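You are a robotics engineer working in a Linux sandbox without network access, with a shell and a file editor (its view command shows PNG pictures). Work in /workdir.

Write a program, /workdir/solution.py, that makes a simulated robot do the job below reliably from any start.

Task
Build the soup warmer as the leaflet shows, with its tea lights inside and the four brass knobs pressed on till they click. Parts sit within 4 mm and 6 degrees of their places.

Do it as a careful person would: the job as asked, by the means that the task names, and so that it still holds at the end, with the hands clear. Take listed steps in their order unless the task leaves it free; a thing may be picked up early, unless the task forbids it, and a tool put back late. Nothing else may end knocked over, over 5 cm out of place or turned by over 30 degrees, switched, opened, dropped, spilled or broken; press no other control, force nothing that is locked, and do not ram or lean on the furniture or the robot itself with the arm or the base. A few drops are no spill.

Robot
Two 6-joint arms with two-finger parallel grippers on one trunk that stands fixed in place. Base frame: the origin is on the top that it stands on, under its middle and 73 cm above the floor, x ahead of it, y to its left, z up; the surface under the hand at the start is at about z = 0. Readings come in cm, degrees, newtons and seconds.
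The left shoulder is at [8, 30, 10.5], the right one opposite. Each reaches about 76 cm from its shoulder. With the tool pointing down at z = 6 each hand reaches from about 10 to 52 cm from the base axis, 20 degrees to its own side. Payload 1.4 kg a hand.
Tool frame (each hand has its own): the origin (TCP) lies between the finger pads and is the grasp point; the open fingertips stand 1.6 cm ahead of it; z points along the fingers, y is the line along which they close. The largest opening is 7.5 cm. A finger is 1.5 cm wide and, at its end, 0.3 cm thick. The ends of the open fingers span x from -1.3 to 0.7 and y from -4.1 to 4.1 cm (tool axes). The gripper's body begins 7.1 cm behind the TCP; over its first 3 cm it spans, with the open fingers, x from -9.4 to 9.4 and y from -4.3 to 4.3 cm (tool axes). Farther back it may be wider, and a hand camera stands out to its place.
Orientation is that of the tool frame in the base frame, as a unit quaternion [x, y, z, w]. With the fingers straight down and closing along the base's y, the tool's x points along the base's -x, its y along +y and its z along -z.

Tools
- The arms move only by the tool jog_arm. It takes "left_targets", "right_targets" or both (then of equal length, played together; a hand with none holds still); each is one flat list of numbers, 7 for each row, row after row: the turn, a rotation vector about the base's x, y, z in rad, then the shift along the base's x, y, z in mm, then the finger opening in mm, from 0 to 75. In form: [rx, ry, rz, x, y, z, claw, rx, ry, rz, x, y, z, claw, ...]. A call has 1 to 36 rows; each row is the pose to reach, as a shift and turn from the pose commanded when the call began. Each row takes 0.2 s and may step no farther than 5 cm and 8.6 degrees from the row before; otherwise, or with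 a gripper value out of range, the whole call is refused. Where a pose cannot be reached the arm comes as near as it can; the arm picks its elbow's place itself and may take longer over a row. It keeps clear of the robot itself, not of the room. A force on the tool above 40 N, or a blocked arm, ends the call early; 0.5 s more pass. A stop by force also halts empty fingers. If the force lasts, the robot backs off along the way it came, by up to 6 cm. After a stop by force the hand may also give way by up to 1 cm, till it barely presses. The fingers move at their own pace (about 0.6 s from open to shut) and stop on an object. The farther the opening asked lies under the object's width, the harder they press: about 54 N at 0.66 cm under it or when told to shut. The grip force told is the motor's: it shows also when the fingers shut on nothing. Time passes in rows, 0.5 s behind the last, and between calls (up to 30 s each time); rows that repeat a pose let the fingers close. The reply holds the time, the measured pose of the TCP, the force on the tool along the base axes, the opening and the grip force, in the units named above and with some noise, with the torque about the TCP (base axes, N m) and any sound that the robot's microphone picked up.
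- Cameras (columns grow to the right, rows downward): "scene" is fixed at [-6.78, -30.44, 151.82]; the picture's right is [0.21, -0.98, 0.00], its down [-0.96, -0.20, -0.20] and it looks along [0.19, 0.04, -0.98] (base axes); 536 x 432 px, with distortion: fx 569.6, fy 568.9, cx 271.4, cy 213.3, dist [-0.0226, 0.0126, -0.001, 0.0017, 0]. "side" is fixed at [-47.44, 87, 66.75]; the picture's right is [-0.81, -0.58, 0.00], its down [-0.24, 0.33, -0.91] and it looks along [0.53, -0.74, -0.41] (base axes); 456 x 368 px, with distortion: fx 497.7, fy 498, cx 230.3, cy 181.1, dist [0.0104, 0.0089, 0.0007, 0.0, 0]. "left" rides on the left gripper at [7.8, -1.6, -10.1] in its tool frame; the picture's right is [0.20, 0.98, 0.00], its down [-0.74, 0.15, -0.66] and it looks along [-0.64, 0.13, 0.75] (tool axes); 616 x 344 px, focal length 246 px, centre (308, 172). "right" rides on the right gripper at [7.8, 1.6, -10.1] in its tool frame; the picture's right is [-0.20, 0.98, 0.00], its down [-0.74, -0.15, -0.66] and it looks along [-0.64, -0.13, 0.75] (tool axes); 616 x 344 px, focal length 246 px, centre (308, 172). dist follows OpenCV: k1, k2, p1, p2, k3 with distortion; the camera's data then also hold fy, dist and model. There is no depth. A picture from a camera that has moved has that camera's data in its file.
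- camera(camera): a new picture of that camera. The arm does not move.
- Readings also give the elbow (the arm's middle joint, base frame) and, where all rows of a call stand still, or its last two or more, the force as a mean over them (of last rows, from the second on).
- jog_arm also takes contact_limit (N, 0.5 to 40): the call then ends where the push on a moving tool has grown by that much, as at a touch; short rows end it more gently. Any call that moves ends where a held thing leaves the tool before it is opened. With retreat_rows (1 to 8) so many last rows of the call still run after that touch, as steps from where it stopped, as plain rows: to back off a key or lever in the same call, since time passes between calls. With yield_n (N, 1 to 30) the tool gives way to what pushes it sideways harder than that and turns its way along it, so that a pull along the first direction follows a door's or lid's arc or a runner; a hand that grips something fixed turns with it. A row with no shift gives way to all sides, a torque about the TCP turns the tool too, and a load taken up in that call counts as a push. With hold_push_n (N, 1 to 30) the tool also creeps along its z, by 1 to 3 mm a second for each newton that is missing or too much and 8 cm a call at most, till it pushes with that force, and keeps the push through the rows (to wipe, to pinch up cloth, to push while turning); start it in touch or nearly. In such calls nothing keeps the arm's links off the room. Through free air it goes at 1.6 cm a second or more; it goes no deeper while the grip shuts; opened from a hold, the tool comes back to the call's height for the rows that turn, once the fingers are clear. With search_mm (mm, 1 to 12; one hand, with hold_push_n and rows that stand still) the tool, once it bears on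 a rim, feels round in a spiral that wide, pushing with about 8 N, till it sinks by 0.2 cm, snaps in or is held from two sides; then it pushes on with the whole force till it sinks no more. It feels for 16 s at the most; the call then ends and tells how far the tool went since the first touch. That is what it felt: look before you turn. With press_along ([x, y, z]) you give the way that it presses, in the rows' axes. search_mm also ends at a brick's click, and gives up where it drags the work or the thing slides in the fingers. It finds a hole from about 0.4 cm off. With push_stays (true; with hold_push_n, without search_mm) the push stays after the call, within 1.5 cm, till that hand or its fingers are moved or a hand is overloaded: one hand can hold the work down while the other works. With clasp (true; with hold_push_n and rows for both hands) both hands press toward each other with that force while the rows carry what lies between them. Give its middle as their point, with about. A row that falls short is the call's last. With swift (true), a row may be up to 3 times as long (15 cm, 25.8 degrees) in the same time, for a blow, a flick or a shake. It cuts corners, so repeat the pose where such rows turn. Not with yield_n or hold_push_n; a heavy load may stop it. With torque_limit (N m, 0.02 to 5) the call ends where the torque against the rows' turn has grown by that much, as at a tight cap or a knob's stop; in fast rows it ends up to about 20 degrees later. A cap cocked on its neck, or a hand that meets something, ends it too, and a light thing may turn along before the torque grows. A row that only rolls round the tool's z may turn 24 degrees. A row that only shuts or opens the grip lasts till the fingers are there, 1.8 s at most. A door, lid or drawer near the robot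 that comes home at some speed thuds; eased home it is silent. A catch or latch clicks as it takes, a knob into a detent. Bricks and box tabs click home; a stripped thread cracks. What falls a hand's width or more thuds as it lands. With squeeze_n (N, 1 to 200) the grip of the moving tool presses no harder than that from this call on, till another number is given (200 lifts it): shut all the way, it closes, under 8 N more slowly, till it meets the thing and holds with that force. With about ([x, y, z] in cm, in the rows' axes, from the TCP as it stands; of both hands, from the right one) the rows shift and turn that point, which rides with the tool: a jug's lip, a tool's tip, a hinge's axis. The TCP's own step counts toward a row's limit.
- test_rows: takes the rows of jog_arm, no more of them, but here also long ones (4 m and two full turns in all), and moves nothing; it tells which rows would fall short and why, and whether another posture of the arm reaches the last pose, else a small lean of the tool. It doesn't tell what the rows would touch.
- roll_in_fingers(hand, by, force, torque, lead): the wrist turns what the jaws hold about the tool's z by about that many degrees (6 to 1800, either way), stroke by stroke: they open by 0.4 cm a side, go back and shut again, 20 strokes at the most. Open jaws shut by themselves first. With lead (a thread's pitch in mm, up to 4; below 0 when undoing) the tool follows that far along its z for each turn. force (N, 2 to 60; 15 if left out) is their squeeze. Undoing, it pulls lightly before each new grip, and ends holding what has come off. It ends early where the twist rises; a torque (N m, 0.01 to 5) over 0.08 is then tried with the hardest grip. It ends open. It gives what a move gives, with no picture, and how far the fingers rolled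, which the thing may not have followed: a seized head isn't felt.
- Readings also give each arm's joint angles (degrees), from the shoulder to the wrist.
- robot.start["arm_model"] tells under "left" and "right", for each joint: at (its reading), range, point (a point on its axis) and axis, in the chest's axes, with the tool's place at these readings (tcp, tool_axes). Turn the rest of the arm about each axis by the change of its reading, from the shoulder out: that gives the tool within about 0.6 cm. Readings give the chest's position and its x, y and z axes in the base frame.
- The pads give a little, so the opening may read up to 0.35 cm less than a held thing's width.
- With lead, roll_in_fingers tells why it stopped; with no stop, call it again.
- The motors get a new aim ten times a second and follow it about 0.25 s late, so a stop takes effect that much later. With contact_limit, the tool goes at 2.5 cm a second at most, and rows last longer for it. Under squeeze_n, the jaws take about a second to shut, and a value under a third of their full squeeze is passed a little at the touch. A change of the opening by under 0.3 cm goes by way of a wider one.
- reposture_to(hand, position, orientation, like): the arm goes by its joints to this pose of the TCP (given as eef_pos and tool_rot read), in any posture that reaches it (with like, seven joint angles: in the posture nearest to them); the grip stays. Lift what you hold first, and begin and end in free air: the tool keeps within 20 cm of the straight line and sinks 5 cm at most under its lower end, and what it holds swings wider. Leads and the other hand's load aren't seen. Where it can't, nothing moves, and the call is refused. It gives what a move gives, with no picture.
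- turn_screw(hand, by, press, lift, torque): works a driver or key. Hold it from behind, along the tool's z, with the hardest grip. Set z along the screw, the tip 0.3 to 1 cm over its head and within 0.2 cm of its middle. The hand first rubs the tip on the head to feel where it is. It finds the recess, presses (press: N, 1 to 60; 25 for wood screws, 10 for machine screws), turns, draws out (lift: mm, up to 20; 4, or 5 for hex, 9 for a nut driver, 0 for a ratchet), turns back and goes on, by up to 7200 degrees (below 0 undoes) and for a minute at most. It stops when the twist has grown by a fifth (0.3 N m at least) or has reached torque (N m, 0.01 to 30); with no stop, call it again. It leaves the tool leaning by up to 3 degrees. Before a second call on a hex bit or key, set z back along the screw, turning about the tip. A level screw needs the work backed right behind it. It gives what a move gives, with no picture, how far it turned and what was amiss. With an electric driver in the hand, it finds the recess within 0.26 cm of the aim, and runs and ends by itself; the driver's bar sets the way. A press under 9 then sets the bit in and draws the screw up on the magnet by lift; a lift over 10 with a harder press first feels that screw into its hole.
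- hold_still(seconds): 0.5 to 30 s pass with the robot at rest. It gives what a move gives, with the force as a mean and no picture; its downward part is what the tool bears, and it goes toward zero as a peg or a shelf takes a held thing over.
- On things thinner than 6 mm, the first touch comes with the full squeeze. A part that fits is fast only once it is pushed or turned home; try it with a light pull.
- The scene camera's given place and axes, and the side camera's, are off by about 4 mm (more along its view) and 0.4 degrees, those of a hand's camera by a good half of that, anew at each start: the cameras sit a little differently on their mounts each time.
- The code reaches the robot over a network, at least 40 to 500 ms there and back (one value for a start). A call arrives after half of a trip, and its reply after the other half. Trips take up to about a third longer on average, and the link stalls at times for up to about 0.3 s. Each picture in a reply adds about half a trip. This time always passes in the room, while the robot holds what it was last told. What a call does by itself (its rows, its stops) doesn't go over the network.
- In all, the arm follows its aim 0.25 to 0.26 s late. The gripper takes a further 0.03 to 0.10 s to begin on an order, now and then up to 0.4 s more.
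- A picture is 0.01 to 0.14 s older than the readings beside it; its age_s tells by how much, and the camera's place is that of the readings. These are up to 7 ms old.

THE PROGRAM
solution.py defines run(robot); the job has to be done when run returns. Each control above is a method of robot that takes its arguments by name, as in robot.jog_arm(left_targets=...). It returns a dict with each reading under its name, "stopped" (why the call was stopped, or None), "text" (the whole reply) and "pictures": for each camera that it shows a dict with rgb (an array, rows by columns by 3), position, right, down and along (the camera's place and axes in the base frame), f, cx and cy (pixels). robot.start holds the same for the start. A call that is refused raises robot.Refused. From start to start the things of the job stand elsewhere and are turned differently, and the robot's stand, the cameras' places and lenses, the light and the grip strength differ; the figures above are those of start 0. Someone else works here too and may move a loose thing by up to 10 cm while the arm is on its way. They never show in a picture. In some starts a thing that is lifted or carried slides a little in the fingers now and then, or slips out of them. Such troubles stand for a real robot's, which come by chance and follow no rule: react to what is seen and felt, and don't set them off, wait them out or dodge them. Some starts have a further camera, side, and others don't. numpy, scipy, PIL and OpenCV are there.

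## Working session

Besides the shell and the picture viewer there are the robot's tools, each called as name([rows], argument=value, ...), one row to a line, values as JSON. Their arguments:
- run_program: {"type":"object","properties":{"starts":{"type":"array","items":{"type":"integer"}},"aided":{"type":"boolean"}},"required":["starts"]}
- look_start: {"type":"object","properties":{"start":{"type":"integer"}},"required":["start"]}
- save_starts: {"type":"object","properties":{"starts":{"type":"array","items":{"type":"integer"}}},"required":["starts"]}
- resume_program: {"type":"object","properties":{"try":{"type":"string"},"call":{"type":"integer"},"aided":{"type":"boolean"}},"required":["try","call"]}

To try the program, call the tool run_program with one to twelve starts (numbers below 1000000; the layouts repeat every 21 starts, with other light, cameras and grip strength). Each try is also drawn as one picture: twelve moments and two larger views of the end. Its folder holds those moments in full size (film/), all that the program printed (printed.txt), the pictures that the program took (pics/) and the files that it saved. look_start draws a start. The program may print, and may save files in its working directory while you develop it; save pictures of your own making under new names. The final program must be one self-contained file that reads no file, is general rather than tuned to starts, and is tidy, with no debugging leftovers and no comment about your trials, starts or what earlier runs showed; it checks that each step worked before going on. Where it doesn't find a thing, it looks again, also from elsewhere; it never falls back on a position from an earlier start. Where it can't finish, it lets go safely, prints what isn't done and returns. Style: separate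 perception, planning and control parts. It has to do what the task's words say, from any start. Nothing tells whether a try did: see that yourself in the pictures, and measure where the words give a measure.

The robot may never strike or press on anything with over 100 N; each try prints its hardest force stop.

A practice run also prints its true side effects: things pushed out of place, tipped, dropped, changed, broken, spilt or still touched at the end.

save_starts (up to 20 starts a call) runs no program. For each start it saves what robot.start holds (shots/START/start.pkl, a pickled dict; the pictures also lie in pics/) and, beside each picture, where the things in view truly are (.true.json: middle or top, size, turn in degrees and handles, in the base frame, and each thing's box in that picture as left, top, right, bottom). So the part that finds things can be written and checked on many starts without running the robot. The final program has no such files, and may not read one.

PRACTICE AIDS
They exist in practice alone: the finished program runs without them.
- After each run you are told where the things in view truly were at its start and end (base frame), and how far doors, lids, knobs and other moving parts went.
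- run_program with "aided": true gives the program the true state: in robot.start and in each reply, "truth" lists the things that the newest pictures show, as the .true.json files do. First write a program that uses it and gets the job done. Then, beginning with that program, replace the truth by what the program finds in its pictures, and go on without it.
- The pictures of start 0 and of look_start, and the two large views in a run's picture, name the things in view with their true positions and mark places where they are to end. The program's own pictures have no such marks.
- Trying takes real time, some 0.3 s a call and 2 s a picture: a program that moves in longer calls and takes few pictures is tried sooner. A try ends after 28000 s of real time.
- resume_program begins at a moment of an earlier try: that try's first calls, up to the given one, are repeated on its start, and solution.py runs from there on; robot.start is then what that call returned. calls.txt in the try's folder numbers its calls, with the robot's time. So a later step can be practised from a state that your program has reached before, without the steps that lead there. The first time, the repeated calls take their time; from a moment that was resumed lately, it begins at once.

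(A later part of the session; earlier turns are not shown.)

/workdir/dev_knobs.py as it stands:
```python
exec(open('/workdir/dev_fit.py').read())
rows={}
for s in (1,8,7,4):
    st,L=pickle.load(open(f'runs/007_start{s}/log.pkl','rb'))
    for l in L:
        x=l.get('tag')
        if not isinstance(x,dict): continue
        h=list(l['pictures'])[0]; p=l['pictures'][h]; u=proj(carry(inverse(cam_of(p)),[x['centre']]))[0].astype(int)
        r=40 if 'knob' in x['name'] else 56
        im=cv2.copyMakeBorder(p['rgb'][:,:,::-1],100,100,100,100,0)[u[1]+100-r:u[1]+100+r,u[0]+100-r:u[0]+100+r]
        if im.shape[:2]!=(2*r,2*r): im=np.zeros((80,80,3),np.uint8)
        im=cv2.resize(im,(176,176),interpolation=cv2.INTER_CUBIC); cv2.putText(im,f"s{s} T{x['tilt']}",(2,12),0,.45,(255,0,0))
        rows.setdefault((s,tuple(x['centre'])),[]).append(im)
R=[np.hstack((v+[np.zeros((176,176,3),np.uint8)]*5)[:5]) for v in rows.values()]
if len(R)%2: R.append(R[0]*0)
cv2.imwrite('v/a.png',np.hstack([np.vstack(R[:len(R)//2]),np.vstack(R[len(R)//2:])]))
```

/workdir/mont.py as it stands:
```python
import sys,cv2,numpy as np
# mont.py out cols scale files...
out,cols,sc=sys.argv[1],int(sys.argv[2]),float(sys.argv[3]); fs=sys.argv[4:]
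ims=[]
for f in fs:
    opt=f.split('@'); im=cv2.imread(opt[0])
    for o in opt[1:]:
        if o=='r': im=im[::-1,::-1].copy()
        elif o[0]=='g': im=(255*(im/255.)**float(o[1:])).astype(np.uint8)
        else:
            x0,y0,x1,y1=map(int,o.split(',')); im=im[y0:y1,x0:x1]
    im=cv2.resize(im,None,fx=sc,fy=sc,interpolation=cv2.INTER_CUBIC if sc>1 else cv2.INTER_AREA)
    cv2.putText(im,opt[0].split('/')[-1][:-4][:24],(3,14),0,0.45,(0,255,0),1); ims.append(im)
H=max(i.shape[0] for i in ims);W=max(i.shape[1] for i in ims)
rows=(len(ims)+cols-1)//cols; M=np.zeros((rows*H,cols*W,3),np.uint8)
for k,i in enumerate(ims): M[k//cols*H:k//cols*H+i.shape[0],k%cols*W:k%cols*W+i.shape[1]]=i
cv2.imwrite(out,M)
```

View /workdir/v/a.png

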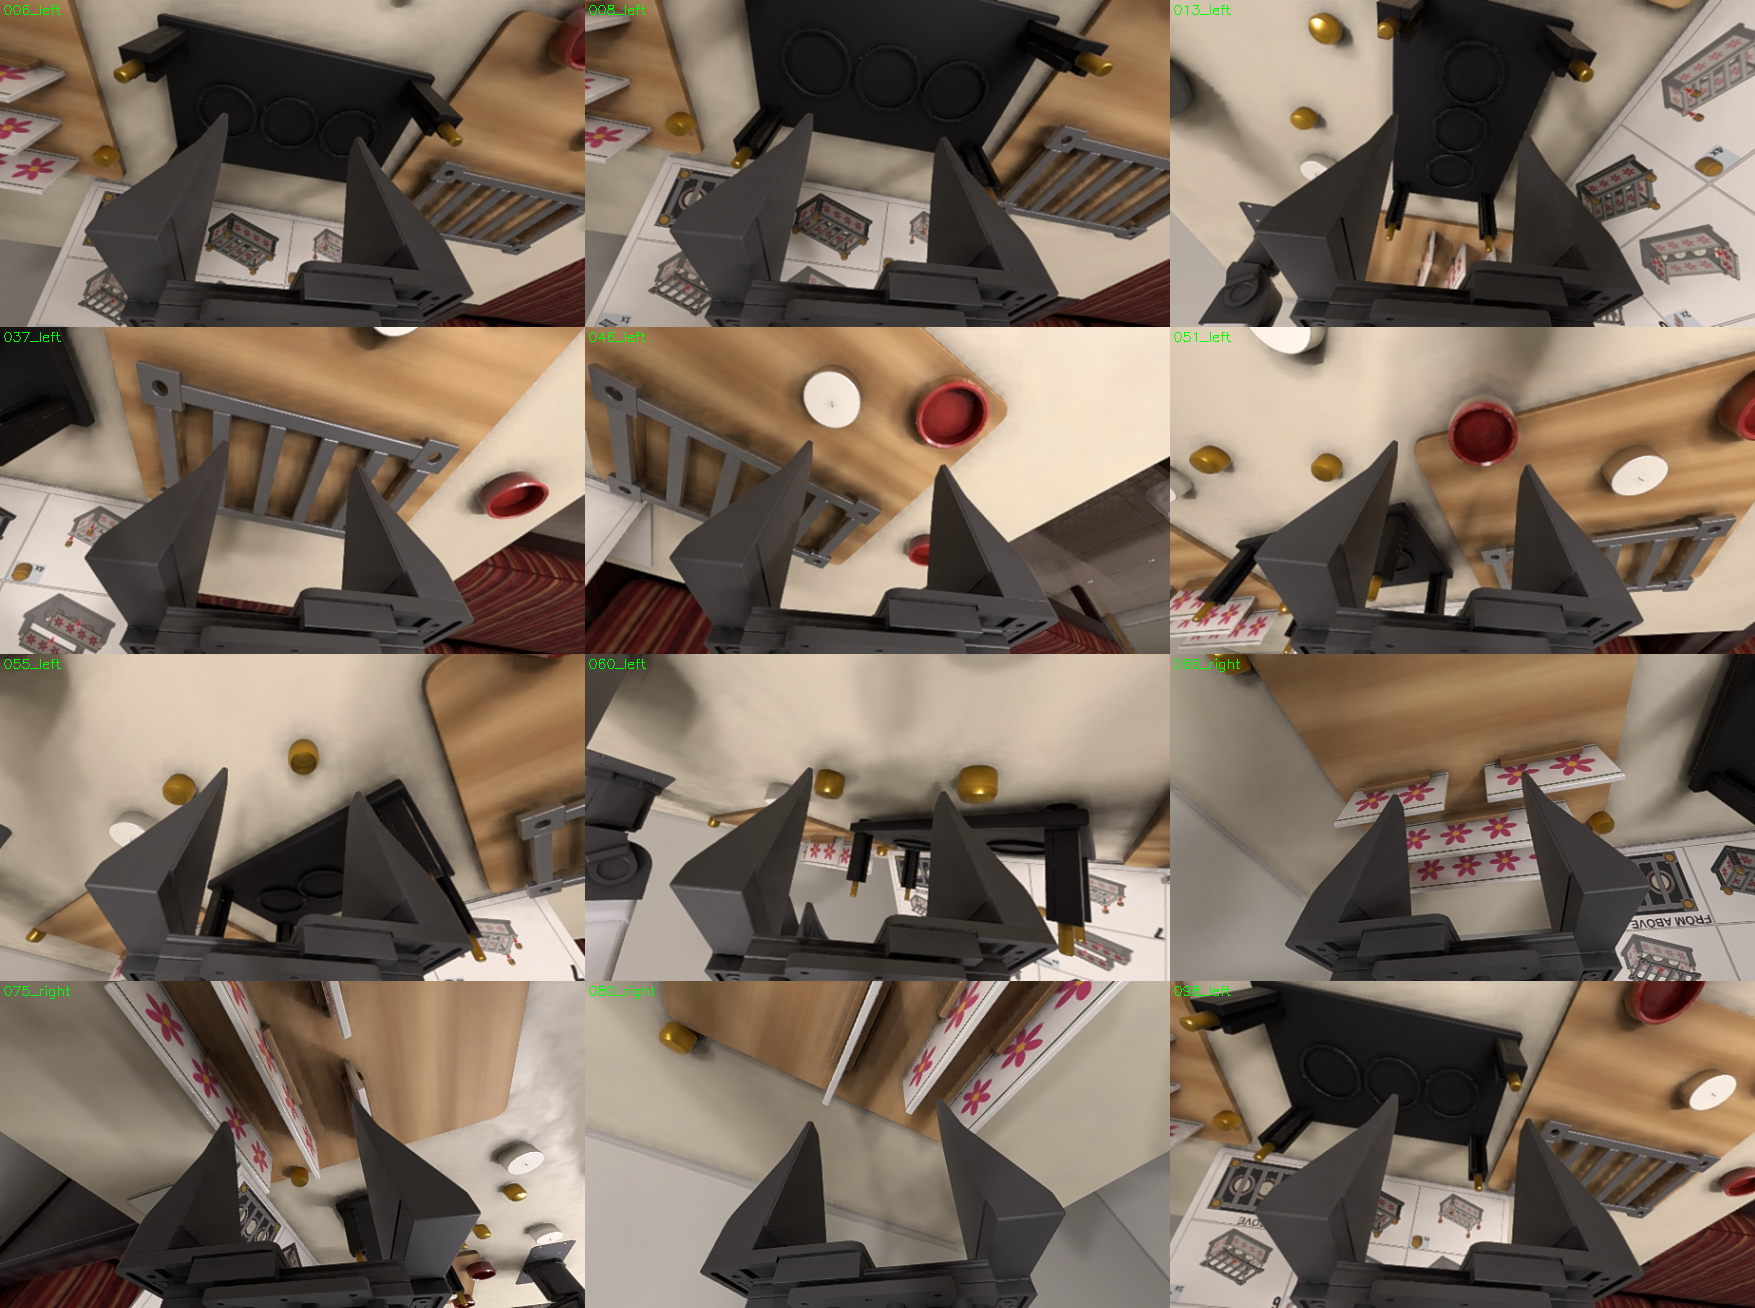

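```bash
cd /workdir && python3 dev_knobs.py && P=runs/006_start2/pics; python3 mont.py v/b.png 4 3.2 $P/046_left.png@335,40,445,140 $P/046_left.png@205,30,315,130 $P/051_left.png@275,60,385,160 $P/051_left.png@440,100,550,200 $P/037_left.png@490,130,600,230 $P/055_left.png@265,60,375,160 $P/060_left.png@360,90,470,190 $P/075_right.png@490,140,600,240
```

```text
(no output)
```

View /workdir/v/a.png

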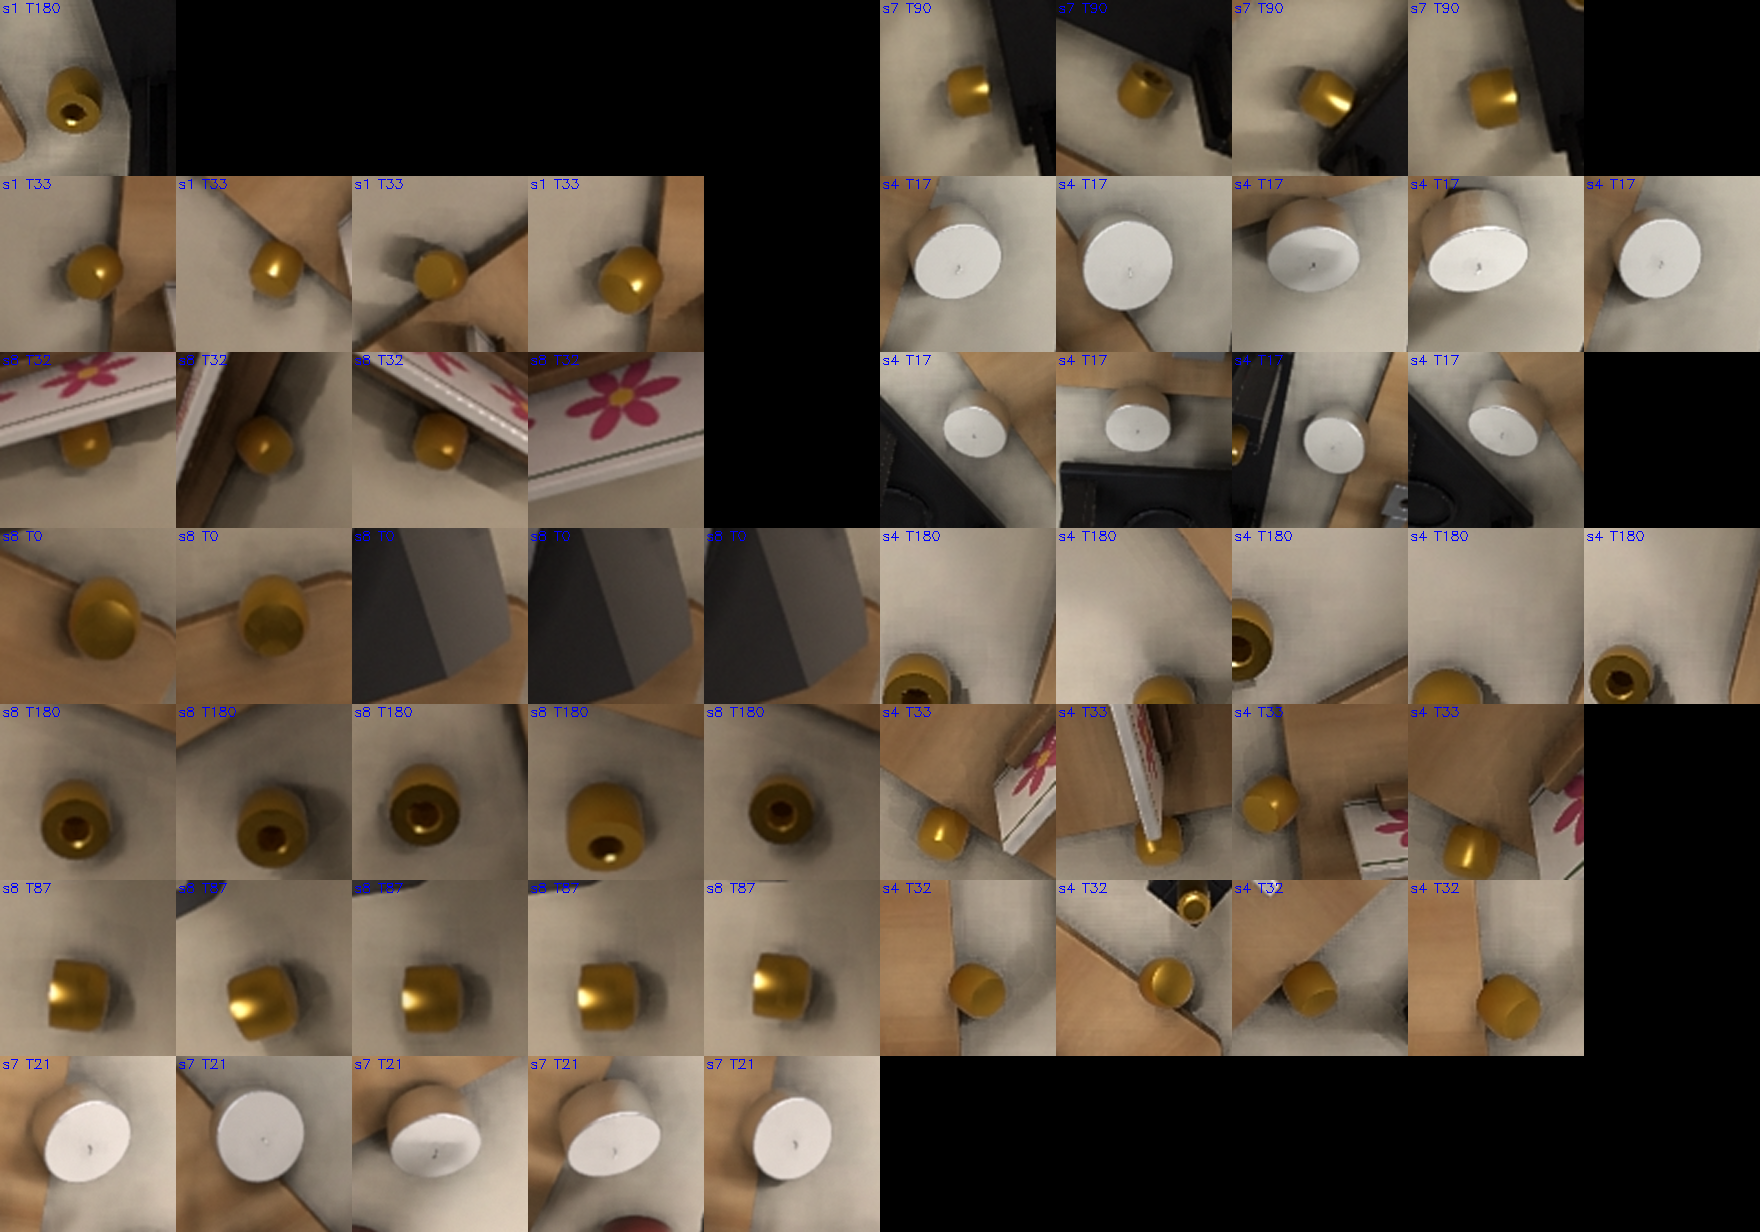

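View /workdir/v/b.png

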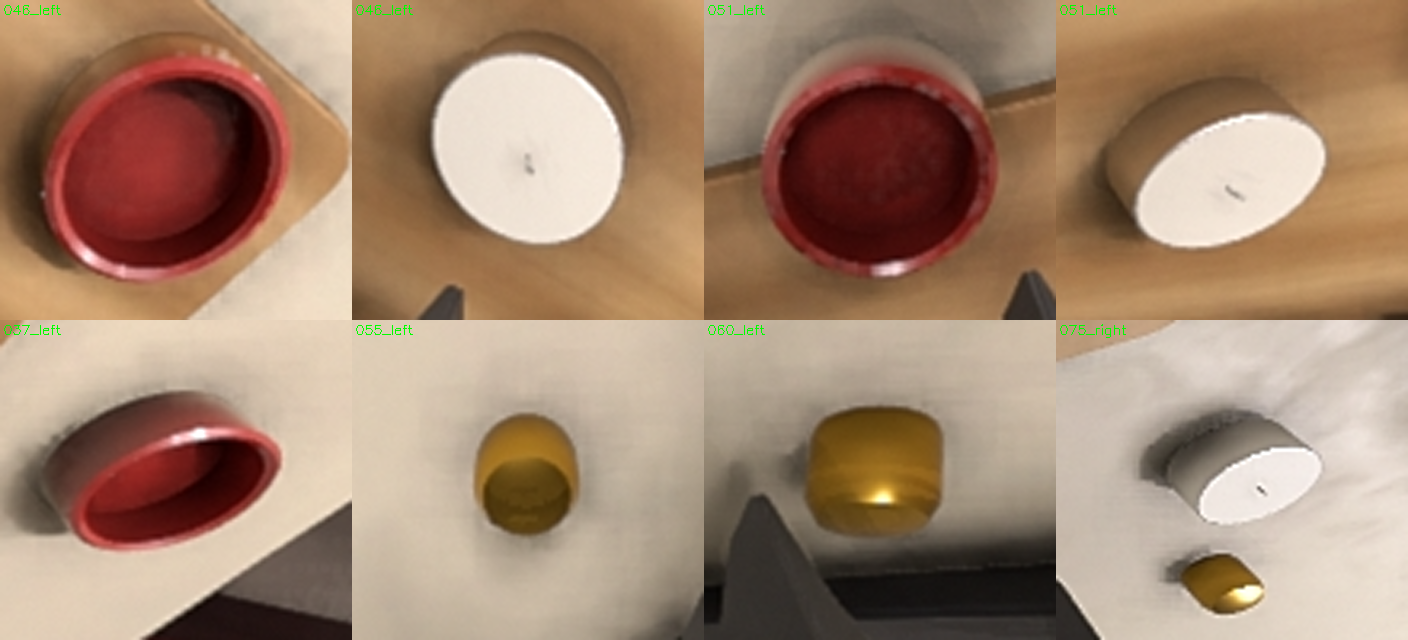

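```bash
cd /workdir && python3 dev_cal2.py | grep -E "start|rfbw|rf " | cut -c1-260; cat dev_cal.py dev_grate.py
```

```text
start 1 left
  rf   rms mm [0.38 0.79 0.38] deg [0.14 0.1  0.13] dq [-0.66  0.21 -1.09  1.05 -0.2   0.98] t [0.95 0.18 0.05] r [-0.19 -0.14 -1.11]
  rfbw rms mm [0.31 0.51 0.2 ] deg [0.08 0.09 0.08] dq [-0.38  0.12 -0.9   0.96 -0.39  1.05] t [ 0.8   0.33 -0.08] r [-0.15 -0.11 -1.31] w [ 3.85  1.25  0.18  0.1  -0.6 ]
start 8 right
  rf   rms mm [0.76 1.19 0.35] deg [0.18 0.13 0.12] dq [-0.36  0.19 -1.49  0.66  0.49 -0.45] t [1.81 0.62 0.6 ] r [ 0.15 -0.13 -0.91]
  rfbw rms mm [0.43 0.48 0.26] deg [0.08 0.04 0.11] dq [-0.37 -0.33 -0.26  0.48  0.29 -0.54] t [ 1.69 -0.02 -1.03] r [ 0.   -0.08 -0.52] w [ 4.9   3.55 -2.05  0.08 -0.81]
start 7 right
  rf   rms mm [0.54 0.5  0.46] deg [0.18 0.1  0.15] dq [-0.53 -0.67 -0.05 -0.51  0.12  1.9 ] t [ 3.49  3.08 -1.87] r [ 0.12 -0.11 -0.23]
  rfbw rms mm [0.28 0.34 0.34] deg [0.12 0.07 0.11] dq [-0.49  0.   -0.69 -0.08 -0.23  2.03] t [ 3.57  2.75 -1.63] r [ 0.08 -0.12  0.02] w [ 2.17 -0.6  -1.91 -0.05 -0.84]
start 4 right
  rf   rms mm [1.   1.52 0.64] deg [0.22 0.22 0.15] dq [-0.91  1.1  -3.32  4.89 -0.06 -0.75] t [ 0.51 -0.01  5.04] r [ 0.03 -0.25 -0.73]
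  rfbw rms mm [0.61 0.49 0.35] deg [0.07 0.11 0.14] dq [-0.32 -0.17 -0.57  4.83 -0.49 -0.59] t [ 0.34 -0.18  0.02] r [-0.08 -0.21 -0.45] w [21.75 -0.18 -4.4  -0.38 -0.63]
exec(open('/workdir/dev_fit.py').read()); exec(open('src/50_kinematics.py').read())
t=open('dev_base.py').read(); exec(t[t.index('def base'):t.index('L=pickle')])
d=dict(px=10.,py=5.5,lx=11.43,ly=6.93,z0=.77,z1=1.66,top=7.8,out=.86,inn=.86,gw=.35,pr=.39,pz=9.51); S=base(d); out={}
for s in (1,8,7,4):
    st,L=pickle.load(open(f'runs/007_start{s}/log.pkl','rb')); b=[x for x in st['truth'] if x['name']=='warmer base'][0]; T=pose(b['centre'][:2]+[0],yaw=b['yaw']*DEG); D=[]
    for l in L:
        if l.get('tag')!='base': continue
        h=list(l['pictures'])[0]; p=l['pictures'][h]; f,cu=cues(p['rgb'])
        M,a,r=fit(f,cu,fmask(h),inverse(cam_of(p))@T,S,(30,20,12,8,5,3,2,2))
        if a>.6 and r<.3: D.append((cam_of(p),M))
    print(s,len(D)); out[s]=(h,st['arm_model'][h],T,D)
pickle.dump(out,open('v/cal.pkl','wb'))
exec(open('/workdir/dev_fit.py').read())
d,V=pickle.load(open('v/basefit.pkl','rb'))
def rect(rgb,M,x0,x1,y0,y1,z,res,g=.5,step=1):
    xs=np.arange(x0,x1,1/res); ys=np.arange(y0,y1,1/res); X,Y=np.meshgrid(xs,ys)
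    u=proj(carry(M,np.c_[X.ravel(),Y.ravel(),np.full(X.size,z)])).reshape(*X.shape,2).astype(np.float32)
    im=cv2.remap(rgb[:,:,::-1],u[...,0],u[...,1],cv2.INTER_CUBIC); im=(255*(im/255.)**g).astype(np.uint8)
    for x in np.arange(np.ceil(x0/step)*step,x1,step):
        cv2.putText(im,f'{x:g}',(int((x-x0)*res)-4,12),0,.35,(0,255,0))
        for y in np.arange(np.ceil(y0/step)*step,y1,step): cv2.circle(im,(int(round((x-x0)*res)),int(round((y-y0)*res))),1,(0,255,0),-1)
    for y in np.arange(np.ceil(y0/step)*step,y1,step): cv2.putText(im,f'{y:g}',(0,int((y-y0)*res)+4),0,.35,(0,255,0))
    return im
a=rect(V[2][1]['rgb'],V[2][0],-9.6,9.6,-3.6,3.6,1.9,70,.45)
b=np.hstack([rect(V[i][1]['rgb'],V[i][0],x-1.6,x+1.6,y-1.6,y+1.6,7.8,140,.4,.5) for i,x,y in ((2,-10,-5.5),(3,-10,-5.5),(3,-10,5.5))])
def grate(h=1.3,w=.5,bw=.5):
    B=[((sx*10-h,sy*5.5-h,-.3),(sx*10+h,sy*5.5+h,.3),'grey') for sx in (-1,1) for sy in (-1,1)]
    B+=[((-8.7,sy*5.5-w,-.3),(8.7,sy*5.5+w,.3),'grey') for sy in (-1,1)]+[((x-w,-4.2,-.3),(x+w,4.2,.3),'grey') for x in (-10,10)]+[((x-bw,-5,-.3),(x+bw,5,.3),'grey') for x in (-6,-2,2,6)]
    return Shape(B,spacing=.3)
L=pickle.load(open('runs/006_start2/log.pkl','rb')); T=pose([39,30.5,2.4],yaw=-90*DEG); G=[]
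for l in L[11:15]:
    p=l['pictures']['left']; f,cu=cues(p['rgb']); C=cam_of(p)@inverse(MOUNT['left']); C=nudged(C,np.r_[0,0,0,-1.7*DEG,0,2.3*DEG])@MOUNT['left']
    M,x,y=fit(f,cu,fmask('left'),inverse(C)@T,grate(1.3,.65,.55),(10,8,5,3,2,2)); print(x,y); G.append((M,p))
    true=T@inverse(M)@inverse(MOUNT['left']); read=cam_of(p)@inverse(MOUNT['left']); g=gap(read,true); print(np.delete(l['left_joint angles'],2),g[:3],g[3:]/DEG)
c=rect(G[1][1]['rgb'],G[1][0],-12,12,-7.5,2.5,.3,56,.8)
W=min(a.shape[1],b.shape[1],c.shape[1]); cv2.imwrite('v/a.png',np.vstack([a[:,:W],b[:,:W],c[:,:W]]))
```

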